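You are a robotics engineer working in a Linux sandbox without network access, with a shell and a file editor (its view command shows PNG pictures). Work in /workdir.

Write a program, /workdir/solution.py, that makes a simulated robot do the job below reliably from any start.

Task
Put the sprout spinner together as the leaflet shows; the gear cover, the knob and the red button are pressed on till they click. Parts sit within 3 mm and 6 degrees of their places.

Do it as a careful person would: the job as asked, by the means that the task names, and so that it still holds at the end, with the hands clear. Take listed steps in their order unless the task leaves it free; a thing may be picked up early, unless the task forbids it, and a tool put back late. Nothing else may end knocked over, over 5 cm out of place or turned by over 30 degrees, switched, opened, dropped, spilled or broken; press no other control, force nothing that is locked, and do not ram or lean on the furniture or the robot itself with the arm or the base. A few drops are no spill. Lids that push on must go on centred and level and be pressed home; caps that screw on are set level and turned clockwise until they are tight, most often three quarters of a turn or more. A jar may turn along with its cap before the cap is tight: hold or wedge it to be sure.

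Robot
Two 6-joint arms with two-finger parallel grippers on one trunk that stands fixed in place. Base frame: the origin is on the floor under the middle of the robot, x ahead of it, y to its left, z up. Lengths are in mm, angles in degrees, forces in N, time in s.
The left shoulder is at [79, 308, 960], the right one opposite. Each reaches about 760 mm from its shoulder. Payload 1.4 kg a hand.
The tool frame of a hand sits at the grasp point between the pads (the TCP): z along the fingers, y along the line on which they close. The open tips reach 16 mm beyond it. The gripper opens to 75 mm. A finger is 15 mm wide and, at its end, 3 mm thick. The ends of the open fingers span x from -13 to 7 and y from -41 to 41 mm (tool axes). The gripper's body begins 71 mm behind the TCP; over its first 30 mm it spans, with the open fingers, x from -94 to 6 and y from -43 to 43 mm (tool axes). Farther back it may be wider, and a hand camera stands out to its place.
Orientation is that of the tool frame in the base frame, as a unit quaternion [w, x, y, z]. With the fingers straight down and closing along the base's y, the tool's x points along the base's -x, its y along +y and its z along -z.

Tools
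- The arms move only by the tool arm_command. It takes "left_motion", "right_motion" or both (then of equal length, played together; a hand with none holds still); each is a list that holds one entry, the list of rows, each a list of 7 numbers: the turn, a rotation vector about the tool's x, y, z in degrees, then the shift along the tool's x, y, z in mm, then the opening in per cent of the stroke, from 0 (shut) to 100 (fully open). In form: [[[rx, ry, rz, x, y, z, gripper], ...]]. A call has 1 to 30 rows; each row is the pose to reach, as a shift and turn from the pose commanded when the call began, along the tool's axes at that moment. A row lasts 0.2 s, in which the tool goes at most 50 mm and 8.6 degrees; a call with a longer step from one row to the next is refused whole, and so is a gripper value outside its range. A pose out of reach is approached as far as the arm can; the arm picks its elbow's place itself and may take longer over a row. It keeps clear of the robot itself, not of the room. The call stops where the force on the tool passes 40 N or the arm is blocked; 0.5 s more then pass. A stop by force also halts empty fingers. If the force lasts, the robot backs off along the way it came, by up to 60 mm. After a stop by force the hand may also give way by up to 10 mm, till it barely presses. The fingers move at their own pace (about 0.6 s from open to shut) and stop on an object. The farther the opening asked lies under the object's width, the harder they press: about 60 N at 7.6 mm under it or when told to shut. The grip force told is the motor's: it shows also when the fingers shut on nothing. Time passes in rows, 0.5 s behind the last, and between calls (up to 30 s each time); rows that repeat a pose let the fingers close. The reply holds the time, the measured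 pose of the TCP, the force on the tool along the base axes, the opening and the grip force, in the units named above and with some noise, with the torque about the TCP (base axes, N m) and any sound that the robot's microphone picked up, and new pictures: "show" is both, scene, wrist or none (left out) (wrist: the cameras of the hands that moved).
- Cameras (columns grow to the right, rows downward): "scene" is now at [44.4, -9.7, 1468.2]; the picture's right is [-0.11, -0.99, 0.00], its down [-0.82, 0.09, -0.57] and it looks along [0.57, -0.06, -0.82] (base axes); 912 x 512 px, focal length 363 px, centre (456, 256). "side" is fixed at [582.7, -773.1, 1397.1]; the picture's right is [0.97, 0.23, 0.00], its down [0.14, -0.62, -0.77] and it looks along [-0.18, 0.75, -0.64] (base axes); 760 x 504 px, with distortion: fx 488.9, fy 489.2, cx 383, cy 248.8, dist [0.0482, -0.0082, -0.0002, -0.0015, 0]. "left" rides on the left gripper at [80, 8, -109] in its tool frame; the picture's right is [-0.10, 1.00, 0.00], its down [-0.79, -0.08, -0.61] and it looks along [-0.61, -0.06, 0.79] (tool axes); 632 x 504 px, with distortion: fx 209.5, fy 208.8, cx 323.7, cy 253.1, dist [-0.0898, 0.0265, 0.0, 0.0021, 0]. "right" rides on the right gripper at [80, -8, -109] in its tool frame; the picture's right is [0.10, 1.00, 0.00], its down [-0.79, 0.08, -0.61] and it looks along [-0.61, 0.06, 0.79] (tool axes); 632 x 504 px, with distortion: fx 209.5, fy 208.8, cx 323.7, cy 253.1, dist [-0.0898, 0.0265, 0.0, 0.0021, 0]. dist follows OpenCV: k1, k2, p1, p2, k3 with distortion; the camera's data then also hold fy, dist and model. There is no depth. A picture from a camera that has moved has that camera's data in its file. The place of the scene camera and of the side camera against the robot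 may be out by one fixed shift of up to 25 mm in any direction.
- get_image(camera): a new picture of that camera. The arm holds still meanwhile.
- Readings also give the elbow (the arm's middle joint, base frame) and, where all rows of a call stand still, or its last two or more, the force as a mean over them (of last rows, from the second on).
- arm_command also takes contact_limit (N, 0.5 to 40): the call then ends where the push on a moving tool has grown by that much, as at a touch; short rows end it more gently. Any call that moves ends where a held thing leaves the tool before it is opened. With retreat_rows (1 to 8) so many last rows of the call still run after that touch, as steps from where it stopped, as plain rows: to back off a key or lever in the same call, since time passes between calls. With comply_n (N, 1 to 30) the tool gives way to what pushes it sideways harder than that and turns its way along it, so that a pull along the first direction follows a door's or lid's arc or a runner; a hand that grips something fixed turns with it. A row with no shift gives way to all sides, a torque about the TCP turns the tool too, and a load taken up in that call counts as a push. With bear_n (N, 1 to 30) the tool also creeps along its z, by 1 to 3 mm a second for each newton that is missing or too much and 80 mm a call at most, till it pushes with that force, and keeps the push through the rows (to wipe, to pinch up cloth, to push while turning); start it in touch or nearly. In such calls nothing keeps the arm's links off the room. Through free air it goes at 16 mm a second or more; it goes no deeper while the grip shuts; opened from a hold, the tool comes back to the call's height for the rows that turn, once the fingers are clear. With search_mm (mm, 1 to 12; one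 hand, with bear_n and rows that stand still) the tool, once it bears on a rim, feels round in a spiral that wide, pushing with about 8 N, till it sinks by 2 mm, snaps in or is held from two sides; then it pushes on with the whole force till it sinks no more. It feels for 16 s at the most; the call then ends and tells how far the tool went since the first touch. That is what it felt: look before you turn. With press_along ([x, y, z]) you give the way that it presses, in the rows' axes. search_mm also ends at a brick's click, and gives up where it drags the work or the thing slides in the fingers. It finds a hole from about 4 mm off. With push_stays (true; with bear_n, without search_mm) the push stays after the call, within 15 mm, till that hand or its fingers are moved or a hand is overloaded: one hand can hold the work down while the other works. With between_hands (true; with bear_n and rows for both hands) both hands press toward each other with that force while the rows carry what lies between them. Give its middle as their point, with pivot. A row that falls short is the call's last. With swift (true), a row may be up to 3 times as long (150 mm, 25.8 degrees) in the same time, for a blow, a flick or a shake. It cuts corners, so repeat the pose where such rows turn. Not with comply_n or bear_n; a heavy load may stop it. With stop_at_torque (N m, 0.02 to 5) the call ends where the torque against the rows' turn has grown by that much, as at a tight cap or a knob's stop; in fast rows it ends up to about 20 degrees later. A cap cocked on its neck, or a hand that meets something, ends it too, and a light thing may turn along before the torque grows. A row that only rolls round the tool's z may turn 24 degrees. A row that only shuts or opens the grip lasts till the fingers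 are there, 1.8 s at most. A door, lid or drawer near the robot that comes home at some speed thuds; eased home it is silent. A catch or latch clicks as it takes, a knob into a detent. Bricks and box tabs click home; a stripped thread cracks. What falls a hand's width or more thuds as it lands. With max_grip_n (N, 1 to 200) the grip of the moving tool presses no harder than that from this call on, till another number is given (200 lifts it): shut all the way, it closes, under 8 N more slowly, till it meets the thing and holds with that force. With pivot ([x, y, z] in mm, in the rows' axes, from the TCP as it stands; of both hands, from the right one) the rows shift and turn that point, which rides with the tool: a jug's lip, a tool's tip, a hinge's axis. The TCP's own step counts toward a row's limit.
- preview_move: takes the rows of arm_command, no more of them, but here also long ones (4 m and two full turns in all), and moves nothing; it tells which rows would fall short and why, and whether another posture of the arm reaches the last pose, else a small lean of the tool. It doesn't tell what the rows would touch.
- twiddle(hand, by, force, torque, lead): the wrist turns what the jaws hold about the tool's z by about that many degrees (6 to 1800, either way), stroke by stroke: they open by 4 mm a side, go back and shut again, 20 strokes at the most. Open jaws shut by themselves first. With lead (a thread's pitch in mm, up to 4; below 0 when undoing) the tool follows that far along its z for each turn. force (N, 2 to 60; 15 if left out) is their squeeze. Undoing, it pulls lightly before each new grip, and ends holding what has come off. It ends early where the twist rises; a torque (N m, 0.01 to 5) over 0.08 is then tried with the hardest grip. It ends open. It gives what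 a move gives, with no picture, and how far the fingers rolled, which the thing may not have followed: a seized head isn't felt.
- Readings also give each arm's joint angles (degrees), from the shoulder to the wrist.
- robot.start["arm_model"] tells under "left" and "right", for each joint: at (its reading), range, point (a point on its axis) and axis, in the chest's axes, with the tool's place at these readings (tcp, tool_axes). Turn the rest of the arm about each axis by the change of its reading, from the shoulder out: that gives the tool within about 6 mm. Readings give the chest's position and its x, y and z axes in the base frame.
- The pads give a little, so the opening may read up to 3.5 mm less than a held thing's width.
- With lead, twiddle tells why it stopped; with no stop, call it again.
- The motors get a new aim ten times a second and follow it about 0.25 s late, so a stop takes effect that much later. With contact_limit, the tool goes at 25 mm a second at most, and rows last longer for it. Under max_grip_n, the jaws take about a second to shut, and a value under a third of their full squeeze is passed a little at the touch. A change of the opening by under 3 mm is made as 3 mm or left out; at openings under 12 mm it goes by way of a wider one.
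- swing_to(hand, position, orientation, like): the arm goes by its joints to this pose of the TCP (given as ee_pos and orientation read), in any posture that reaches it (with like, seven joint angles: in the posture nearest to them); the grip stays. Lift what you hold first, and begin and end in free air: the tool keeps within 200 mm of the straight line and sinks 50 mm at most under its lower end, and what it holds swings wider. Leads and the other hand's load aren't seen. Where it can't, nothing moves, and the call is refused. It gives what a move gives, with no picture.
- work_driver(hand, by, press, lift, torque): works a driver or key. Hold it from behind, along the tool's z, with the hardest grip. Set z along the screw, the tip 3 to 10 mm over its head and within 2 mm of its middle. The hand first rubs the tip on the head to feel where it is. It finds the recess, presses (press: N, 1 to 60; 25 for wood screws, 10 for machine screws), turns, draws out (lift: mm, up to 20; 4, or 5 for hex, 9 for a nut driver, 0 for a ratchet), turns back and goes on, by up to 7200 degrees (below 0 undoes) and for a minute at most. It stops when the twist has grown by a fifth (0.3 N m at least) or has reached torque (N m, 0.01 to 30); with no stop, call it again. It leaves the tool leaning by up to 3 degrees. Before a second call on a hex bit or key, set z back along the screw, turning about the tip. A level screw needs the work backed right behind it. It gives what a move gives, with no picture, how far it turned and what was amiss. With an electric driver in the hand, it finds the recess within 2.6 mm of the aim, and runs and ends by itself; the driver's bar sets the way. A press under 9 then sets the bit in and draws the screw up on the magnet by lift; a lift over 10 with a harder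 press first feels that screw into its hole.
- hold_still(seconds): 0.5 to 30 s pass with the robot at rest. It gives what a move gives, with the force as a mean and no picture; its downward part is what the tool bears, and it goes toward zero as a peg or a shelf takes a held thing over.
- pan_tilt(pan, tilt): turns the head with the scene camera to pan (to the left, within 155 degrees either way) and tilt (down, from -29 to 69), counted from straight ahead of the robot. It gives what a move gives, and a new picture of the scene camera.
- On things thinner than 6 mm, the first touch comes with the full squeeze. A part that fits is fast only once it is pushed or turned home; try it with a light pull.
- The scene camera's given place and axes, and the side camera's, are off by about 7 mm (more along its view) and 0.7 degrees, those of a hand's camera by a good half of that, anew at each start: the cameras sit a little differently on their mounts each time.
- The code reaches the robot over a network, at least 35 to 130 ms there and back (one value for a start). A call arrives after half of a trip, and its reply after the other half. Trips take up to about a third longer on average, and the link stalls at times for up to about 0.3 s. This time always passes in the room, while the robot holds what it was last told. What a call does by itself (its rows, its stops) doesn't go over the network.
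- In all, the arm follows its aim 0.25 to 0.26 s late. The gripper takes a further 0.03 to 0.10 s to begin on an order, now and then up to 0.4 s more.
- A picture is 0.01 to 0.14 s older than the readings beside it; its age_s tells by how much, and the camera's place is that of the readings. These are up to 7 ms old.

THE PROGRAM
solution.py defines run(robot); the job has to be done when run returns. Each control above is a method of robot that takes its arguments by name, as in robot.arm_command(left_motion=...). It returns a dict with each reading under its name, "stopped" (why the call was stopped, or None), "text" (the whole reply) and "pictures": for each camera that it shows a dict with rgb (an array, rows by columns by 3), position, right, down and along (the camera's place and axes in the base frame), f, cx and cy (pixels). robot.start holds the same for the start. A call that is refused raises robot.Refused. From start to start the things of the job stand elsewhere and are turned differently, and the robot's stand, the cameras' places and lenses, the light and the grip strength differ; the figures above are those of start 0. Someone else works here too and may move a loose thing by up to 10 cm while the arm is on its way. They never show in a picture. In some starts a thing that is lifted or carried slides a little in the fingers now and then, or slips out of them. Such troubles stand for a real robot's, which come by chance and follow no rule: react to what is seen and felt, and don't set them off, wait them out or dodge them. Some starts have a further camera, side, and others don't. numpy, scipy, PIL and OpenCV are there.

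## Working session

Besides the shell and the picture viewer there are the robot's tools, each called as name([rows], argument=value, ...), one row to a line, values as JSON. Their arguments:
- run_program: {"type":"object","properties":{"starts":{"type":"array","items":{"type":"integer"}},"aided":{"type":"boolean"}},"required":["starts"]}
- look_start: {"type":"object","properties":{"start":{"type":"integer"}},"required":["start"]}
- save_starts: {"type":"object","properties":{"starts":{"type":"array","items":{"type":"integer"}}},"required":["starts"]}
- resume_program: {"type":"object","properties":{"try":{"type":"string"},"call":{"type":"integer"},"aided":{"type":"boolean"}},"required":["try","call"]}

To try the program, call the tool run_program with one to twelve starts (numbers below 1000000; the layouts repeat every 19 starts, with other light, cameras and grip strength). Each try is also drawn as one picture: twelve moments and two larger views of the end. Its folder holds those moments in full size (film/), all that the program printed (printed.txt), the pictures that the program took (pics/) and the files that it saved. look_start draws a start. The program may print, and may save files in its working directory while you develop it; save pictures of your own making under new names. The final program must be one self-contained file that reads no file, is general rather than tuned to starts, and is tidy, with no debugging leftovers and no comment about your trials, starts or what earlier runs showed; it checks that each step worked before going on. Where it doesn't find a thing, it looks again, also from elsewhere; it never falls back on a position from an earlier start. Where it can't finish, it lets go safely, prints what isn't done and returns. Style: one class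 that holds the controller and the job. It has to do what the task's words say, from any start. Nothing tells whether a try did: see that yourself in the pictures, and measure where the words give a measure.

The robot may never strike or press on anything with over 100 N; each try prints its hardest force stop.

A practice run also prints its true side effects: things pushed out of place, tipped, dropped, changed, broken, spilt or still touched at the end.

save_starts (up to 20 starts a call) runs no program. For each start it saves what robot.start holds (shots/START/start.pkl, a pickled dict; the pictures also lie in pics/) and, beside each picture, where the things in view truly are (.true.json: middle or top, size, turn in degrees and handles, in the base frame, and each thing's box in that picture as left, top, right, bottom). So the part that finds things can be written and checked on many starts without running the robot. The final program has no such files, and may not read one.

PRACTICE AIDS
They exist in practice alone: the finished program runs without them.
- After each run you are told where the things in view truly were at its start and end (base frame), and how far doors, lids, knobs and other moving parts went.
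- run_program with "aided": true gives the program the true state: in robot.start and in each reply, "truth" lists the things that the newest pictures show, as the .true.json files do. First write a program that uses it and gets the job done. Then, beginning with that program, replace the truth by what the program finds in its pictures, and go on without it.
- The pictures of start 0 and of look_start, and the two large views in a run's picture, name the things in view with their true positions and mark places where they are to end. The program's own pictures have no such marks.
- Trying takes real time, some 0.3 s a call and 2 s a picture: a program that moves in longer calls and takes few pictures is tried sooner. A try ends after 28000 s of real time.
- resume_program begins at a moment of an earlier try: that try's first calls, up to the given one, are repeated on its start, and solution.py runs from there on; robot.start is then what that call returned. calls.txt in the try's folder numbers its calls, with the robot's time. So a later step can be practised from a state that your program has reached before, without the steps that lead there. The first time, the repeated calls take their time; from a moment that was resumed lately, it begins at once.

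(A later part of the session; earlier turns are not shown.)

```bash
cd /workdir; cat src/g_seeing.py src/h_planning.py
```

```text
    # ------------------------------------------------------------ seeing

    def shoot(self, camera):
        """A view from the last reply's picture, or a new one; its camera's pose stays in the filter for a while."""
        if camera not in (self.reply.get("pictures") or {}):
            self.reply = {**self.reply, "pictures": self.robot.get_image(camera=camera)["pictures"]}
        view = make_view(self.reply["pictures"].pop(camera))
        view.tints = tint_masks(view.image, self.white.setdefault(camera, white_level(view.image)))
        view.frame = self.views.pop(0).frame if len(self.views) == len(VIEWS) else VIEWS[len(self.views)]
        view.side, view.hand = camera, []
        self.attach(view.frame, None, like=camera + " camera")
        if camera in self.arms:
            tool, width = self.at(camera, camera + " camera"), self.arms[camera].width
            view.hand = [(self.fingers[s], tool @ shift(y=s * width / 2)) for s in (-1, 1)] + [(self.palm, tool)]
        self.views.append(view)
        return view

    def around(self, view, name):
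        """What else may stand before or behind a thing in a view."""
        others = [(self.parts[other].shape, self.at(other, view.frame)) for other in sorted(self.known - {name})]
        board = self.at("board", view.frame)
        return view.hand + others + [(self.ring, board)] + [(self.board, board @ shift(z=-1.5))] * (name != "board")

    def match(self, view, name, extra=0.0, guess=None):
        """Fits a thing's edges to a view from where it is believed or guessed to be; None where too little of it shows."""
        shape = self.board if name == "board" else self.parts[name].shape
        prior, J = self.relative(name, view.frame)
        others, up = self.around(view, name), self.at(view.frame)[2, :3]
        distance, radius = norm(apply(prior, (shape.low + shape.high) / 2)), norm(shape.high - shape.low) / 3
        pixel, sight = distance / view.focal[0], twice(turn_onto(UP, prior[:3, 3]))
        tilt = 0.1 + 0.3 * pixel / radius / DEG
        floor = sight @ doubt(0.08 + 0.15 * pixel, 0.2 + 0.3 * pixel * distance / radius, tilt, tilt) @ sight.T
        spread = J @ self.P @ J.T + floor
        T, near = (prior, spread + extra) if guess is None else (guess, extra)
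        middle = T
        for search in (True, False):
            edges = expected_edges(view, shape, T, others, up)
            if edges.trust.sum() < 12 or edges.shown < 0.2 and name not in self.placed:
                return None
            fit = fit_edges(view, edges, T, middle, near, search)
            T = fit.T
        soften = np.linalg.inv(np.eye(6) + fit.told @ floor)
        fit.told, fit.pull = soften @ fit.told, soften @ fit.pull
        fit.surprise = gap(T, prior) @ np.linalg.solve(spread, gap(T, prior))
        fit.cover = self.coverage(view, name, T, others)
        fit.good = fit.quality > 0.11 and fit.cover > 0.6
        return fit

    def coverage(self, view, name, T, others):
        """The share of a part's unhidden bulk at T that shows the part's colour."""
        if name == "board" or self.parts[name].tint == "white":
            return 1.0
        X = apply(T, self.parts[name].inner)
        X = X[in_picture(view, X)]
        for shape, at in others + [(self.glass, self.at(bowl, view.frame)) for bowl in self.known & {"bowl"}]:
            Y = apply(inv(at), X - 3 * unit(X))
            X = X[np.isinf(first_hit(shape, Y, np.broadcast_to(inv(at)[:3, 3], Y.shape)))]
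        tint = self.parts[name].tint
        mask = (view.tints[tint] | view.tints["shade"] & (tint == "grey")).astype(np.float32)
        return sample(mask, project(view, X)[None]).mean() if len(X) > 8 else 1.0

    def track(self, view, name, slip=None):
        """Updates the belief from a view. slip is how far the thing may have moved unnoticed, in the room's axes."""
        fit = self.match(view, name)
        if slip is not None:
            camera = twice(self.at(view.frame))
            wide = self.match(view, name, camera.T @ slip @ camera)
            if wide and wide.good and wide.surprise > 16 and (not fit or not fit.good or fit.surprise > 25
                                                              or wide.quality > 1.25 * fit.quality):
                parent = twice(self.at(self.nodes[name].parent))
                self.loosen(name, parent.T @ slip @ parent)
                fit, wide.surprise = wide, 0
        if fit and fit.good and fit.surprise < 30:
            self.absorb(name, view.frame, fit.T, fit.told, fit.pull)
            return fit
        return None

    def look(self, side, but=()):
        """A hand's picture, in which the board and the nearest large parts tell where that hand truly is."""
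        view = self.shoot(side)
        large = [name for name in self.known if name not in but and name != self.arms[side].held
                 and self.parts[name].radius > 45 and self.nodes[name].parent == "board"]
        for name in ["board"] + sorted(large, key=lambda name: norm(self.at(name, view.frame)[:3, 3]))[:2]:
            self.track(view, name)
        return view

    def calibrate_mount(self, side):
        """Finds where the camera sits on its hand from the outline of the fingers."""
        view = self.shoot(side)
        prior, J = self.relative(side, side + " camera")
        fit = fit_edges(view, finger_edges(self.arms[side].width), prior, prior, J @ self.P @ J.T)
        soften = np.linalg.inv(np.eye(6) + fit.told @ doubt(0.15, 0.4, 0.15, 0.1))
        if fit.quality > 0.4:
            self.absorb(side, side + " camera", fit.T, soften @ fit.told, soften @ fit.pull)
        return fit

    def find_board(self, view):
        prior, J = self.relative("board", view.frame)
        spread = J @ self.P @ J.T + doubt(2, 2, 0.2, 0.2)
        near = np.linalg.inv(np.linalg.inv(spread) + np.linalg.inv(doubt(6, 10, 1.2, 0.8)))
        fit = self.match(view, "board", near, fit_board(view, prior, spread))
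        if fit and fit.quality > 0.25:
            self.absorb("board", view.frame, fit.T, fit.told, fit.pull)
            return True
        return False

    def free_mask(self, view, name):
        """The pixels of a part's colour; those that the fingers or another known thing may account for count less."""
        part = self.parts[name]
        mask, free = view.tints[part.tint], np.ones(view.image.shape[:2], np.float32)
        bodies = [(other == "bowl", 0.6 * (self.parts[other].tint != part.tint),
                   apply(self.at(other, view.frame), self.parts[other].hull)) for other in self.known - {name}]
        bodies += [(False, 0.6 * (part.tint != "grey"), apply(T, shape.corners)) for shape, T in view.hand[:2]]
        for _, share, X in sorted(bodies, key=lambda body: (body[0], norm(body[2].mean(0))), reverse=True):
            if (X[:, 2] > 15).all():
                outline = cv2.convexHull(project(view, X).astype(np.int32))
                cv2.polylines(cv2.fillConvexPoly(free, outline, share), [outline], True, share, 3)
        return mask * free

    def spot(self, view, name, tried=(), level=0.0):
        """The likeliest place of a part's middle at this level, in the board's frame, leaving out the places tried."""
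        part = self.parts[name]
        places, score = patch_scores(view, self.free_mask(view, name), self.at("board", view.frame) @ shift(z=level),
                                     part.tint == "white", *part.spot)
        for place in tried:
            score[norm(places[..., :2] - place[:2]) < part.spot[0] + 20] = -1
        return places.reshape(-1, 3)[score.argmax()] + (level + part.centre[2]) * UP if score.max() > 0.12 else None

    def viewpoint(self, side, point, size, swing, slant, least=0):
        """A free tool pose from which the camera sees a thing well, about swing degrees off the arm's own heading."""
        radial, options = heading(point - self.arms[side].links[0][:3, 3]), []
        mount, near = self.nodes[side + " camera"].value[:3, 3], max(least, 45 + 1.5 * size)
        for turn, steep, below, far in product(range(-60, 61, 15), (-16, -8, 0, 8, 24), range(10, 43, 8), (0, 15, 30, 50, 80, 130)):
            if below + (size + 5) / (near + far) / DEG < 54:
                sight = aimed(point, radial + swing + turn, min(slant + steep, 70)) @ shift(z=-near - far)
                T = sight @ pose(rot([0, (37.6 - below) * DEG, 0])) @ shift(*-mount)
                options.append(((turn / 20) ** 2 + (steep / 8) ** 2 + ((below - 18) / 20) ** 2 + far / 12, T))
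        costs, poses = map(np.array, zip(*options))
        poses = poses[np.argsort(costs)]
        poses = poses[slack(self.arms[side], self.joints(side, poses)) > 3]
        if not len(poses):
            raise Mishap("a place is out of sight")
        for T in poses[self.room(side, poses, 75) > 12]:
            line = point + np.outer(np.arange(size + 10, 150, 3), unit(apply(T, mount) - point))
            if self.distances(line, near=point).min() > min(size, 8):
                return T
        return poses[self.room(side, poses, 75).argmax()]

    def turn_by(self, views, name, mark):
        """Tells from teeth, squares, ears or holes how a part is turned about its own axis."""
        shape, spins = mark
        sums, blur = np.zeros((len(spins), 2)), 1.6 if self.parts[name].tint == "white" else 0.8
        for view in views:
            T, others, up = self.at(name, view.frame), self.around(view, name), self.at(view.frame)[2, :3]
            for k, spin in enumerate(spins):
                edges = expected_edges(view, shape, T @ pose(rz(spin)), others, up, limit=160)
                if len(edges.P):
                    sums[k] += edge_support(view, edges, T @ pose(rz(spin)), blur)
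        scores = sums[:, 0] / (sums[:, 1] + 0.3 * sums[:, 1].mean() + 1)
        self.nodes[name].value = self.nodes[name].value @ pose(rz(spins[scores.argmax()]))
        return scores

    def rest(self, name):
        """A part that stands about upright on the board or the table, and leans on nothing, does so exactly."""
        T, part = self.at(name, "board"), self.parts[name]
        level = 0.0 if apply(T, part.cloud)[:, 2].mean() > part.centre[2] - BOARD[2] / 2 else -BOARD[2]
        flat = pose(turn_onto(T[:3, 2], UP) @ T[:3, :3], (*T[:2, 3], level))
        if angle(T[:3, 2], UP) < 14 and abs(apply(T, part.cloud) - apply(flat, part.cloud))[:, 2].mean() < 3.5:
            self.assume(name, "board", flat, doubt(1e3, 0.3, 0.2, 1e3))

    def guesses(self, views, name, point):
        """Poses that a part near this point may have: as last seen, upright, or as the outline of its colour suggests."""
        part, normals, offsets = self.parts[name], [], []
        found = [self.at(name, "board")] if name in self.known else []
        if part.tint == "white":
            return found + [shift(*point - part.centre)]
        for view in views:
            camera = self.at(view.frame, "board")
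            planes = outline_planes(view, self.free_mask(view, name) > 0, apply(inv(camera), point), part.radius)
            if planes is None:
                return found
            normals.append(planes @ camera[:3, :3].T)
            offsets.append(normals[-1] @ camera[:3, 3])
        fits = fit_outlines(part, np.vstack(normals), np.concatenate(offsets))
        return found + [T for misfit, T in fits if misfit < 1.25 * fits[0][0] + 0.15 or T[2, 2] > 0.98]

    def identify(self, views, name, point):
        """Settles a part's pose from views of a point in the board's frame; False where it isn't there."""
        belief, part, trials = (self.P.copy(), dict(self.nodes)), self.parts[name], []

        def refit(T, covariance):
            self.P, self.nodes = belief[0].copy(), dict(belief[1])
            self.add(name, "board", T, covariance)
            fits = [self.track(view, name) for view in views]
            return sum(fit.quality * min(fit.cover / 0.85, 1) for fit in fits if fit) / len(views)

        for T in self.guesses(views, name, point):
            if part.tint == "white":
                refit(T, doubt(5, 1, 0.5, 1))
                self.turn_by(views, name, part.key)
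                T = self.nodes[name].value
            quality = refit(T, doubt(4, 1, 1, 3) if part.tint == "white" else doubt(2.5, 2.5, 5, 5))
            T, afloat = self.nodes[name].value, self.distances(apply(self.at(name), part.cloud), (name,)).min()
            trials.append((quality * (1.25 if T[2, 2] > 0.98 else 1) / (1 + (afloat / 8) ** 2), T))
        merit, T = max(trials, key=lambda trial: trial[0], default=(0, None))
        if merit < 0.1:
            self.P, self.nodes = belief
            return False
        if part.key and part.tint != "white":
            self.add(name, "board", T, 0)
            self.turn_by(views, name, part.key)
            T = self.nodes[name].value
        refit(T, doubt(1.5, 1.5, 3, 2))
        self.rest(name)
        self.known.add(name)
        return merit

    # ------------------------------------------------------------ planning

    def distances(self, X, without=(), near=None):
        """How far points in the room are from the table, the leaflet behind it and all known things."""
        Y = apply(inv(self.at("board")), X)
        beyond = np.maximum(abs(Y[..., :2]) - BOARD[:2], 0)
        room = np.where(beyond.any(-1), np.hypot(norm(beyond), np.maximum(Y[..., 2], 0)), Y[..., 2])
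        room = np.minimum.reduce([room, Y[..., 2] + BOARD[2], 240 + np.maximum(Y[..., 2], 0) / 4 - Y[..., 0], 590 - abs(Y[..., 1])])
        bodies = [(self.parts[name].field, self.at(name)) for name in self.known if name not in without]
        for field, T in bodies + [(self.ring_field, self.at("board"))]:
            middle = apply(T, (field.low + field.high) / 2)
            if near is None or norm((middle - near)[:2]) > 20:
                close = (abs(X - middle) < abs(T[:3, :3]) @ (field.high - field.low) / 2).all(-1)
                room[close] = np.minimum(room[close], value_at(field, apply(inv(T), X[close])))
        return room

    def clearance(self, cloud, poses, without):
        """For each tool pose, the least room beyond what the points of a cloud need."""
        least = [np.zeros(0)]
        for first in range(0, len(poses), 100):
            T = poses[first:first + 100]
            X = cloud[:, :3] @ T[:, :3, :3].transpose(0, 2, 1) + T[:, None, :3, 3]
            least.append((self.distances(X, without) - cloud[:, 3]).min(1))
        return np.concatenate(least)

    def room(self, side, poses, opening, load=True):
        """The clearance of the hand, and of what it holds, at each tool pose."""
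        cloud, held = hand_cloud(opening), self.arms[side].held
        if held and load:
            points = apply(self.at(held, side), self.parts[held].cloud)
            cloud = np.vstack([cloud, np.c_[points, np.zeros(len(points))]])
        return self.clearance(cloud, poses, (held,))

    def holds(self, name):
        """The grips on a part in which the hand stays clear of the part itself."""
        part = self.parts[name]
        if not hasattr(part, "sifted"):
            part.sifted, keep = True, np.ones(len(part.holds), bool)
            for k, hold in enumerate(part.holds):
                if k == 0 or hold["opening"] != part.holds[k - 1]["opening"]:
                    cloud = hand_cloud(hold["opening"])
                keep[k] = (value_at(part.field, apply(hold["tool"], cloud[:, :3])) - cloud[:, 3]).min() > 0.9
            part.holds = part.holds[keep]
        return part.holds

    def reach_cost(self, side, poses):
        """The cost of tool poses by the arm's ease and the tool's slant; inf where it can't go straight down to them."""
        left = np.minimum(*(slack(self.arms[side], self.joints(side, raised(poses, h)), 8) for h in (0, 40)))
        slant = np.arccos(np.clip(-poses[..., 2, 2], -1, 1)) / DEG
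        return np.where(left > 1, (np.maximum(14 - left, 0) / 7) ** 2 + ((slant - 15) / 20) ** 2, np.inf)

    def room_cost(self, poses, opening, name):
        """The cost of tool poses by how narrow or blind they are; inf where the hand would touch something on its way down."""
        low, high = (self.clearance(hand_cloud(opening), raised(poses, h), (name,)) for h in (0, 14))
        cost = (np.maximum(2 - low, 0) / 1.5) ** 2 + (np.maximum(9 - high, 0) / 4) ** 2
        return np.where((low > 0.4) & (high > 3), cost + 3 * (self.clearance(SIGHT, poses, (name,)) < 0), np.inf)

    def takes(self, side, name):
        """The grips that a hand can make on a part as it lies, with their costs."""
        holds, T = self.holds(name).copy(), self.at(name)
        holds["cost"] += self.reach_cost(side, T @ holds["tool"])
        for opening in set(holds["opening"]):
            some = np.isfinite(holds["cost"]) & (holds["opening"] == opening)
            holds["cost"][some] += self.room_cost(T @ holds["tool"][some], opening, name)
        return holds[np.isfinite(holds["cost"])]

    def best_pair(self, side, name, holds, goals, costs):
        """The cheapest of these grips with one of these poses of the part to end in, or None."""
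        goals = np.broadcast_to(goals, (len(holds), np.shape(costs)[-1], 4, 4))
        total, best = holds["cost"][:, None] + costs, None
        i, j = np.nonzero(np.isfinite(total))
        ends = goals[i, j] @ holds["tool"][i]
        total = total[i, j] + self.reach_cost(side, ends)
        order = np.argsort(total)[:min(np.isfinite(total).sum(), 3000)]
        for first in range(0, len(order), 60):
            some = order[first:first + 60]
            if best and total[some[0]] > best.cost:
                break
            for width in set(holds["width"][i[some]]):
                alike = some[holds["width"][i[some]] == width]
                cost = total[alike] + self.room_cost(ends[alike], width + 8, name)
                k = alike[cost.argmin()]
                if cost.min() < (best.cost if best else np.inf):
                    best = Record(cost=cost.min(), side=side, hold=holds[i[k]], goal=goals[i[k], j[k]])
        return best

    def plan(self, name, goals, firm=True):
        """The cheapest way to take a part as it lies and set it at one of the goals, (pose in the room, cost)."""
        poses, costs = map(np.array, zip(*goals))
        takes = {side: self.takes(side, name) for side in SIDES}
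        return cheapest(self.best_pair(side, name, holds[holds["firm"] >= firm], poses, costs) for side, holds in takes.items())

    def seats(self, name):
        """The poses in the room at which a part sits right, each with a cost for differing from the leaflet."""
        place = SEATS[name]
        T = self.at(place.on) @ place.T
        if name == "plate":
            spins = [(spin, 4.0 * (spin % 90 > 0)) for spin in range(0, 360, 15)]
        elif name == "lid":
            spins = [(spin, 3 * (1 - np.cos((heading(T[:, 0]) + spin + 20) * DEG))) for spin in (0, 180)]
        elif name == "small gear":
            T[:2, 3] = self.at("plate")[:2, 3]
            spins = [(heading(self.at("plate", "lid")[:, 0]) + spin, 0.0) for spin in range(0, 360, 90)]
        elif name == "large gear":
            meshing = LARGE_PITCH * (np.arange(22) - heading(self.at("small gear", "lid")[:, 0]) / SMALL_PITCH)
            spins = [(spin, (wrap(spin, 90) / 4) ** 2) for spin in meshing]
        elif name == "crank":
            off = 180 - heading(self.at("large gear", "lid")[:, 0])
            spins = [(spin, (abs(wrap(off - spin)) - abs(wrap(off, 90))) / 3) for spin in range(0, 360, 90)]
        else:
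            spins = [(spin, 0.0) for spin in range(0, 360, 360 if self.parts[name].symmetry else 15)]
        return [(T @ pose(rz(spin)), cost) for spin, cost in spins]

    def cover_cost(self, bowls):
        """How hard it is to set the gear cover, which has the fewest grips, on bowls at these poses."""
        tools = SEATS["lid"].T @ SEATS["gear cover"].T @ self.holds("gear cover")["tool"]
        sides = [self.side_for(self.at("gear cover")[:3, 3])] if "gear cover" in self.known else SIDES
        costs = [[self.reach_cost(side, bowls[..., None, :, :] @ pose(rz(spin)) @ tools).min(-1) for side in sides] for spin in (0, 180)]
        return np.minimum(np.min(costs, 1).max(0), 30)

    def boxed_in(self, name, bowl):
        """Whether a part would be hard to take once the spinner stands at this pose of its bowl."""
        node = self.nodes["bowl"]
        was, node.value = node.value, inv(self.at("board")) @ raised(bowl, 25)
        easiest = min(self.takes(side, name)["cost"].min(initial=np.inf) for side in SIDES)
        node.value = was
        return easiest > 4

    def free_spots(self, name, border, without=()):
        """Places on the board, in the room's frame, and the margin that a part has at each however it is turned."""
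        x, y = np.meshgrid(np.arange(border - BOARD[0], BOARD[0] - border, 12), np.arange(border - BOARD[1], BOARD[1] - border, 12))
        spots, part = apply(self.at("board"), np.c_[x.ravel(), y.ravel(), 0 * x.ravel()]), self.parts[name]
        radius = 68 if name == "bowl" else norm(part.cloud[:, :2] - part.centre[:2]).max()
        room = norm(spots - apply(self.at("board"), RING.at)) - 14
        for other in self.known - {name, *without}:
            cloud = apply(self.at(other), self.parts[other].cloud[::3])
            room = np.minimum(room, norm(spots[:, None, :2] - cloud[:, :2]).min(1))
        return spots, room - radius

    def spare_spots(self, name, avoid=None):
        """Some places where a part can be left for a while, with costs for being far, narrow or close to the bowl's place."""
        part, chosen = self.parts[name], []
        spots, margin = self.free_spots(name, 60 if part.radius > 60 else 40)
        cost = norm((spots - self.at(name)[:3, 3])[:, :2]) / 250 + np.interp(margin, (-100, 4, 8, 18, 50), (900, 30, 3, 1, 0))
        cost += np.maximum(self.arm_distances(spots).min(0) - 440, 0) / 60
        for place in [self.at("bowl")[:3, 3]] * ("bowl" in self.known - {name}) + [avoid] * (avoid is not None):
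            cost += np.interp(norm((spots - place)[:, :2]) - part.radius, (0, 85, 110, 160), (900, 30, 1.5, 0))
        for k in np.argsort(cost):
            if not chosen or cost[k] < 25 and norm(spots[chosen] - spots[k]).min() > 40 + 4 * cost[k]:
                chosen.append(k)
        return spots[chosen[:30]], cost[chosen[:30]]

    def arm_distances(self, spots):
        return np.array([norm(spots[..., :2] - arm.links[0][:2, 3]) for arm in self.arms.values()])

    def onward_costs(self, side, name, starts, goals):
        """The cost of a hand taking a part from each of these poses to one of the goals."""
        holds, least = self.holds(name)[self.holds(name)["firm"]], np.full(len(starts), np.inf)
        poses, costs = map(np.array, zip(*goals[:None if self.parts[name].symmetry else 1]))
        ends = poses @ holds["tool"][:, None]
        total = holds["cost"][:, None] + costs + self.reach_cost(side, ends)
        i, j = np.unravel_index(np.argsort(total, axis=None)[:min(np.isfinite(total).sum(), 400)], total.shape)
        total = total[i, j] + self.room_cost(ends[i, j], holds["width"].max() + 8, name)
        tools = starts[:, None] @ holds["tool"][i]
        total = total + self.reach_cost(side, tools)
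        for k in np.argsort(total, 1)[:, :6].T:
            some = np.nonzero(total[np.arange(len(k)), k] < least)[0]
            cost = total[some, k[some]] + self.room_cost(tools[some, k[some]], holds["opening"].max(), name)
            least[some] = np.minimum(least[some], cost)
        return least

    def plan_detour(self, name, goals, avoid=None):
        """A place and turn on the board for a part, from which one of the goals can be reached."""
        part, (spots, costs) = self.parts[name], self.spare_spots(name, avoid)
        spins = range(0, 360 if part.symmetry else 15, 15)
        mids = np.array([pose(rz(spin), spot) @ shift(*-part.centre[:2]) for spot in spots for spin in spins])
        costs = np.repeat(costs, len(spins))
        if goals:
            costs += np.minimum(*(self.onward_costs(side, name, mids, goals) for side in SIDES))
        if not part.symmetry:
            mids, costs = (mids[:, None] @ turns(2, np.arange(0, 360, 30) * DEG)).reshape(-1, 4, 4), np.repeat(costs, 12)
        good = np.argsort(costs)[:300]
        return (self.plan(name, list(zip(mids[good], costs[good])), firm=False)
                or cheapest(self.plan_lying(side, name, self.takes(side, name), avoid) for side in SIDES))

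    def plan_lying(self, side, name, holds, avoid=None):
        """The cheapest way to leave a part on the board from one of these grips, as nearly upright as the hand can turn it."""
        part, (spots, cost) = self.parts[name], self.spare_spots(name, avoid)
        spot, best = spots[(abs(norm(spots[:, :2] - self.arms[side].links[0][:2, 3]) - 400) / 90 + cost).argmin()], None
        radial = heading(spot - self.arms[side].links[0][:3, 3])
        tools = np.array([aimed(spot, radial + yaw, pitch, roll) for yaw in range(-90, 91, 45)
                          for pitch in range(-60, 61, 5) for roll in range(-45, 46, 15)])
        for some in np.array_split(holds[np.argsort(holds["cost"])[:400]], 4):
            goals = tools @ np.linalg.inv(some["tool"])[:, None]
            tilt = np.arccos(np.clip(goals[..., 2, 2], -1, 1)) / DEG
            for T in (goals[i, j] for i, j in np.argwhere(tilt < 8)):
                T[:3, :3] = turn_onto(T[:3, 2], UP) @ T[:3, :3]
            goals[..., :3, 3] = spot - goals[..., :3, :3] @ part.centre
            goals[..., 2, 3] = spot[2] - np.min([goals[..., 2, :3] @ corner for corner in part.hull], 0)
            useful = tilt < max(angle(self.at(name)[:3, 2], UP) - 25, 8) + 180 * bool(self.arms[side].held)
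            costs = np.where(useful, (tilt > 8) * (6 + tilt), np.inf)
            best = cheapest([best, self.best_pair(side, name, some, goals, costs)])
        return best
```

```bash
cd /workdir; cat src/i_job.py
```

```text
    # ------------------------------------------------------------ finding the parts

    def get_ready(self):
        """Calibrates cameras and arms on the board, and notes where everything lies."""
        self.add("board", None, shift(520, 0, 750), doubt(90, 50, 0.01, 7))
        for side in SIDES:
            self.park(side, show="wrist")
            self.calibrate_mount(side)
            self.grip(side, 45, show="wrist")
            self.calibrate_mount(side)
            self.arms[side].opening = 75
        for pan, tilt in ((0, 56), (0, 66), (20, 50), (-20, 50)):
            self.command(self.robot.pan_tilt, pan=pan, tilt=tilt)
            self.add("scene camera", None, make_view(self.reply["pictures"]["scene"]).told, doubt(16, 16, 0.8, 0.8))
            scene = self.shoot("scene")
            if self.find_board(scene):
                break
        else:
            raise Mishap("the board is not in sight")
        places = {}
        for name in sorted(self.parts, key=lambda name: -self.parts[name].spot[0]):
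            place = self.spot(scene, name)
            if place is not None:
                places[name] = place
                self.add(name, "board", shift(*place - self.parts[name].centre), doubt(6, 6, 5, 5))
                self.known.add(name)
        for side, sign in SIDES.items():
            views, board = [], self.at("board")
            for x, y, z, yaw, pitch in ((-170, 330, 200, -5, 10), (-120, 260, 140, 20, 14), (-110, 110, 150, -30, 12)):
                self.travel(side, aimed(apply(board, (x, sign * y, z)), sign * yaw, pitch), show="wrist")
                views.append(self.shoot(side))
                self.find_board(views[-1])
            for name, place in places.items():
                if (place[1] > 0) == (sign > 0) and self.parts[name].radius > 30:
                    self.identify(views, name, place)
            self.park(side)
        return True

    def side_for(self, point):
        """The nearest empty hand."""
        return list(self.arms)[(self.arm_distances(point) + [1e3 * bool(arm.held) for arm in self.arms.values()]).argmin()]

    def clear_other(self, side):
        self.park(next(other for other in SIDES if other != side))

    def view_from(self, side, *where, but=()):
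        self.clear_other(side)
        self.arms[side].opening = 75
        self.travel(side, self.viewpoint(side, *where), show="wrist")
        return self.look(side, but)

    def view_twice(self, name, point, but):
        """Views of a part at a point in the board's frame, from two sides."""
        where = apply(self.at("board"), point)
        side = self.side_for(where)
        return [self.view_from(side, where, self.parts[name].radius, swing * SIDES[side], 42, 135, but=but) for swing in (30, -30)]

    def examine(self, name, point):
        return self.identify(self.view_twice(name, point, (name,)), name, point)

    def read_square(self, name):
        """Looks closely from two sides at how a part's square is turned."""
        (height, slant), side, views = SQUARES[name], self.side_for(self.at(name)[:3, 3]), []
        for swing in (-22, 22):
            views.append(self.view_from(side, apply(self.at(name), height * UP), 12, swing * SIDES[side], slant, but=(name,)))
            self.track(views[-1], name)
        self.turn_by(views, name, self.parts[name].square)

    def overview(self, camera):
        if camera == "scene":
            for side in SIDES:
                self.park(side)
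            return self.shoot(camera)
        self.clear_other(camera)
        sign = SIDES[camera]
        self.travel(camera, aimed(apply(self.at("board"), (-60, 230 * sign, 230)), -25 * sign, 0), show="wrist")
        return self.look(camera)

    def find(self, name):
        """Finds a loose part where it was last seen, or else anywhere on the table or on another part."""
        part, tried = self.parts[name], []
        if name in self.known:
            if self.examine(name, apply(self.at(name, "board"), part.centre)):
                return
            self.known.discard(name)
        for camera in ("scene", "scene", *SIDES, "scene", *SIDES):
            view = self.overview(camera)
            place = self.spot(view, name, tried)
            if place is not None:
                tried.append(place)
                sight = place + np.outer(np.arange(210, 20, -3), unit(self.at(view.frame, "board")[:3, 3] - place))
                higher = sight[self.distances(apply(self.at("board"), sight)) < min(part.centre[2], 10)][:1]
                if any(self.examine(name, point) for point in [*higher[:part.tint != "white"], place]):
                    return
        raise Mishap(f"the {name} is not to be seen")

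    def find_stack(self):
        """Finds the bowl again with all that it holds, by the topmost wide part and by the lugs."""
        stack = ["bowl", *self.placed]
        top = [name for name in stack if self.parts[name].radius > 55][-1]
        was, tried = self.at("bowl", "board"), []
        for camera in (None, "scene", *SIDES):
            place = apply(self.at(top, "board"), self.parts[top].centre)
            if camera:
                view = self.overview(camera)
                self.known -= set(stack)
                place = self.spot(view, top, tried, self.at(top, "board")[2, 3])
                self.known |= set(stack)
                if place is None:
                    continue
                tried.append(place)
            self.add("bowl", "board", pose(was, (*place[:2], was[2, 3])), doubt(6, 0.3, 0.2, 3))
            views = self.view_twice(top, place, stack)
            if all([self.track(view, top) for view in views]):
                self.turn_by(views, "bowl", self.parts["bowl"].key)
                self.loosen("bowl", doubt(1, 0, 0, 2))
                self.stack_lost = not all([self.see_stack(view) for view in views])
                if not self.stack_lost:
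                    return
        self.add("bowl", "board", was, doubt(2, 0.3, 0.2, 2))
        raise Mishap("the bowl is not to be seen")

    # ------------------------------------------------------------ handling a part

    def see_load(self, side, view):
        """Tracks the held part, which may have slid or turned between the pads."""
        arm, tool = self.arms[side], self.at(side)
        axes = carry(self.at(arm.held)[:3, 3] - apply(tool, PAD)) @ twice(tool)
        slip = axes @ np.diag([3, 0.6, 3, 2 * DEG, 8 * DEG, 2 * DEG]) ** 2 @ axes.T
        return arm.width > arm.gripped / 2 - 1 and self.track(view, arm.held, slip)

    def check_load(self, side, view):
        if not self.see_load(side, view):
            raise Mishap(f"the {self.arms[side].held} is not in the hand as it should be")

    def take(self, name, plan):
        side, hold, arm = plan.side, plan.hold, self.arms[plan.side]
        self.clear_other(side)
        arm.opening = hold["opening"]
        self.travel(side, raised(self.at(name) @ hold["tool"], 26), show="wrist")
        if not self.track(self.look(side, but=(name,)), name, doubt(4, 0.3, 1, 4)):
            raise Mishap(f"the {name} is no longer where it was")
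        self.settle(side, raised(self.at(name) @ hold["tool"], 15), PAD, 0.8)
        if not self.track(self.shoot(side), name):
            raise Mishap(f"the {name} is no longer where it was")
        goal = self.at(name) @ hold["tool"]
        if self.miss(side, raised(goal, 15), PAD) > 1.5:
            self.settle(side, raised(goal, 15), PAD, 0.8)
        if self.descend(side, self.at(side)[2, 3] - goal[2, 3], 3) > 3:
            self.lift(side, 25, 4)
            raise Mishap(f"the fingers met something on their way to the {name}")
        self.attach(name, side)
        self.grip(side, 0, show="wrist")
        arm.held, arm.hold, arm.gripped = name, hold, arm.width
        if not -4.5 < arm.width - hold["width"] < 3:
            self.let_go(side)
            raise Mishap(f"the fingers did not close on the {name}")
        self.loosen(name, np.diag([0.5, 2, 0.3, 1.5 * DEG, 1 * DEG, 2 * DEG]) ** 2)
        axes = twice(hold["tool"])
        self.assume(side, name, hold["tool"], axes @ np.diag([1e3, 0.4, 1e3, 3 * DEG, 1e3, 1e3]) ** 2 @ axes.T)
        self.see_load(side, self.shoot(side))
        self.lift(side, 18, 5, show="wrist")
        self.loosen(name, doubt(0.15, 0.15, 0.7, 0.7))
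        self.check_load(side, self.shoot(side))

    def tool_for(self, side, T, height):
        """The tool pose at which the held part is this high over T."""
        return raised(T, height) @ self.at(side, self.arms[side].held)

    def let_go(self, side, spare=9):
        """Eases off, opens the fingers a little and takes them up and away."""
        arm = self.arms[side]
        for _ in range(5):
            if self.overdrive(side) > 4 or arm.unsure and arm.force[2] > 3:
                self.glide(side, max(self.overdrive(side) - 2.5, 3) * UP, 2)
        name, arm.held = arm.held, None
        self.attach(name, "board")
        self.grip(side, np.clip(arm.width + spare, 14, 75))
        self.lift(side, 28, 6)

    def set_down(self, side, goal):
        """Puts the held part on the board."""
        name = self.arms[side].held
        self.travel(side, self.tool_for(side, goal, 14), show="wrist")
        seen = self.see_load(side, self.look(side))
        self.settle(side, self.tool_for(side, goal, 7), PAD, 2.0)
        self.descend(side, self.at(name)[2, 3] - goal[2, 3] + (0.5 if seen else 8), 2.5)
        self.let_go(side, 10 if goal[2, 2] > 0.99 else 16)
        self.loosen(name, doubt(1.5, 1.5, 3, 3))
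        self.rest(name)

    def move(self, name, plan):
        if plan is None:
            raise Mishap(f"no way to take the {name}")
        self.take(name, plan)
        self.set_down(plan.side, plan.goal)

    def put_back(self, side):
        """Leaves the held part on the board, or notes where it may have fallen."""
        arm = self.arms[side]
        name, hold = arm.held, np.array([arm.hold])
        if arm.width > arm.gripped / 2 - 1:
            hold["tool"] = self.at(side, name)
            plan = self.plan_lying(side, name, hold)
            if plan:
                return self.set_down(side, plan.goal)
            self.descend(side, 200, 4)
            return self.let_go(side)
        T, arm.held = self.at(name), None
        fall = next(d for d in range(0, 900, 3) if self.distances(apply(raised(T, -d), self.parts[name].cloud), (name,)).min() < 1)
        self.add(name, "board", inv(self.at("board")) @ raised(T, -fall), doubt(5, 5, 5, 5))

    def recover(self):
        """Frees the hands after a mishap, and makes sure of the bowl's place."""
        for _ in range(4):
            try:
                if self.stack_lost:
                    self.stack_lost = False
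                    self.find_stack()
                for side, arm in self.arms.items():
                    if arm.held:
                        self.put_back(side)
                return
            except Mishap as mishap:
                print(mishap)

    def persist(self, tries, step, *arguments):
        """Repeats a step till it gives True."""
        for _ in range(tries):
            try:
                if step(*arguments):
                    return True
            except Mishap as mishap:
                print(mishap)
                self.recover()
        return False

    # ------------------------------------------------------------ fitting a part

    def see_stack(self, view):
        """Tracks what is already put together, as far as it shows; the number of parts seen."""
        return sum(bool(self.track(view, name, doubt(0.4, 0.4, 4, 10) if name == "crank" else None))
                   for name in reversed(["bowl", *self.placed]) if HIDDEN_BY.get(name) not in self.placed)

    def see_both(self, side):
        view = self.look(side, but=("bowl",))
        self.stack_lost = not self.see_stack(view)
        if self.stack_lost:
            raise Mishap("the bowl is no longer where it was")
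        self.check_load(side, view)

    def height(self, name):
        """How high a part is over its seat."""
        return (self.at(name, SEATS[name].on) - SEATS[name].T)[2, 3]

    def sits(self, name, height=3.0):
        T = inv(SEATS[name].T) @ self.at(name, SEATS[name].on)
        lean = angle(T[:3, 2], UP) - 60 / self.parts[name].radius - SEATS[name].droop
        return T[2, 3] < height and norm(T[:3, 3]) < height + 3 and lean < height

    def note_seated(self, name):
        place = SEATS[name]
        sag = shift(7) @ pose(rot([0, place.droop * DEG, 0])) @ shift(-7)
        self.add(name, place.on, place.T @ pose(rz(heading(self.at(name, place.on)[:, 0]))) @ sag,
                 doubt(0.3, 0.3, 0.3 + place.droop / 4, 2))

    def work_in(self, side, attempt):
        """Lowers the lined-up part, then twists, presses and feels round till it is home; False where it stays out."""
        name = self.arms[side].held
        place, self.clicked = SEATS[name], False

        def twist():
            degrees = place.twist * (1 + min(attempt, 1))
            self.swivel(side, self.at(name)[:3, 3], degrees * np.sin(np.linspace(0, 2 * np.pi, 12 + int(0.75 * degrees))))

        def press(*forces):
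            for force in forces:
                if not self.clicked:
                    self.push(side, force)

        def feel():
            self.feel(side, 3 + attempt)

        def is_home(height):
            if not self.clicked:
                self.sink(side)
            self.loosen("bowl", doubt(0.5, 0.01, 0.01, 0.4))
            self.loosen(name, doubt(0.2, 0.2, 1, 1))
            self.see_both(side)
            return self.clicked if place.click else self.sits(name, height)

        self.glide(side, -(self.height(name) - max(place.entry - 4, 0)) * UP, 1.5)
        if is_home(1.5):
            return True
        if place.click:
            steps = [lambda: press(8, 15), feel, lambda: press(15, 22, 30)]
        else:
            steps = [twist] * bool(place.twist) + [lambda: press(6), feel] + [twist] * bool(place.twist)
        for step in steps:
            step()
            if is_home(0.45 * place.entry):
                return True
        return False

    def point_crank(self, side):
        """Turns the crank, which the hand holds, till it points at the button's post as in the leaflet."""
        off = wrap(180 - heading(self.at("crank", "lid")[:, 0]))
        if abs(off) > 2:
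            self.attach("crank", side)
            self.swivel(side, self.at("large gear")[:3, 3], np.linspace(0, off, 6 + int(abs(off) / 2)))
            self.attach("crank", side if self.arms[side].held == "crank" else "large gear")

    def insert(self, side, planned):
        """Lines the held part up over its seat, works it in and leaves it there."""
        arm = self.arms[side]
        name, place = arm.held, SEATS[arm.held]

        def above(height):
            seat = max((T for T, _ in self.seats(name)), key=lambda T: T[:3, 0] @ planned[:3, 0])
            goal = self.tool_for(side, seat @ shift(z=place.entry), height - place.entry)
            if slack(arm, self.joints(side, goal)) < 0:
                raise Mishap(f"the {name} cannot reach its seat in this grip")
            return goal

        self.travel(side, above(place.entry + 16), show="wrist")
        for attempt in range(3):
            self.see_both(side)
            for _ in range(3):
                point = self.at(name, side)[:3, 3]
                self.settle(side, above(place.entry + 4), point, 0.35)
                self.see_both(side)
                if self.miss(side, above(0), point) < 0.6:
                    break
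            if self.work_in(side, attempt):
                break
            self.lift(side, place.entry + 10 - self.height(name), 3)
            self.regain(side)
        else:
            raise Mishap(f"the {name} does not go onto its seat")
        if name in ("crank", "knob"):
            self.point_crank(side)
        self.let_go(side)
        self.note_seated(name)

    def check_seated(self, side, name):
        point = apply(self.at(name), self.parts[name].centre)
        view = self.view_from(side, point, max(self.parts[name].radius, 35), 0, 45, but=("bowl",))
        self.see_stack(view)
        return self.track(view, name, doubt(2, 4, 4, 4)) and self.sits(name)

    # ------------------------------------------------------------ the steps

    def bring_bowl(self, shifted):
        """Works toward a place for the bowl where both arms reach it from above; True once it stands there."""
        self.find("bowl")
        now, awkward = self.arm_distances(self.at("bowl")[:3, 3]).max(), self.cover_cost(self.at("bowl")) > 6
        light = [name for name in sorted(self.known) if self.parts[name].radius < 60 and shifted.count(name) < 2]
        spots, margin = self.free_spots("bowl", 58, without=light)
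        apart = {name: norm(apply(self.at(name), self.parts[name].hull)[:, :2] - spots[:, None, :2]).min(1) for name in light}
        reach, edge = self.arm_distances(spots).max(0), apply(inv(self.at("board")), spots)[:, 0] < 65 - BOARD[0]
        best = (np.maximum(reach - 490, 0) ** 2 / 400 + 1.5 * edge + 1e3 * (margin < 8)
                + sum(2 * (distance < 100) for distance in apart.values())).argmin()
        if now < max(532, reach[best] + 15) and not awkward or margin[best] < 8:
            return True
        bowls = np.array([pose(rz(spin), spots[best]) for spin in range(0, 360, 15)])
        goals = list(zip(bowls, 2 * self.cover_cost(bowls)))
        in_the_way = [name for name in light if apart[name][best] < 100]
        plan = None if in_the_way else self.plan("bowl", goals)
        if plan:
            in_the_way = [name for name in light if apart[name][best] < 150 and self.boxed_in(name, plan.goal)]
        for name in in_the_way:
            shifted.append(name)
            self.find(name)
            self.move(name, self.plan_detour(name, [], avoid=spots[best]))
        if not in_the_way:
            self.move("bowl", plan or self.plan_detour("bowl", goals))
        return False

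    def fit(self, name):
        """Puts a part on its seat, or first down on the board where the grip has to change; True once it sits."""
        self.find(name)
        if not SEATS[name].click and self.sits(name):
            self.note_seated(name)
            return True
        if name in TURNED_AS and norm(self.at(name, "bowl")[:2, 3]) > 110:
            self.read_square(TURNED_AS[name])
        if name in SQUARES:
            self.read_square(name)
        goals = self.seats(name)
        plan = self.plan(name, goals)
        if plan is None or plan.cost > 9:
            detour = self.plan_detour(name, goals)
            if plan is None or detour and detour.cost + 4 < plan.cost:
                self.move(name, detour)
                return False
        self.take(name, plan)
        self.insert(plan.side, plan.goal)
        if not SEATS[name].click and not self.check_seated(plan.side, name):
            raise Mishap(f"the {name} does not seem to sit right")
        return True

    def withdraw(self):
        for side, arm in self.arms.items():
            if arm.held:
                self.let_go(side)
            self.park(side)
        return True

    def run(self):
        if self.persist(3, self.get_ready):
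            self.persist(12, self.bring_bowl, [])
            if "bowl" in self.known:
                self.assemble()
        self.persist(3, self.withdraw)
        for name in list(SEATS)[len(self.placed):]:
            print(f"not done: the {name} is not on its seat")

    def assemble(self):
        for name in list(SEATS)[len(self.placed):]:
            if not self.persist(12, self.fit, name):
                return
            self.placed.append(name)


def run(robot):
    Assembler(robot).run()
```

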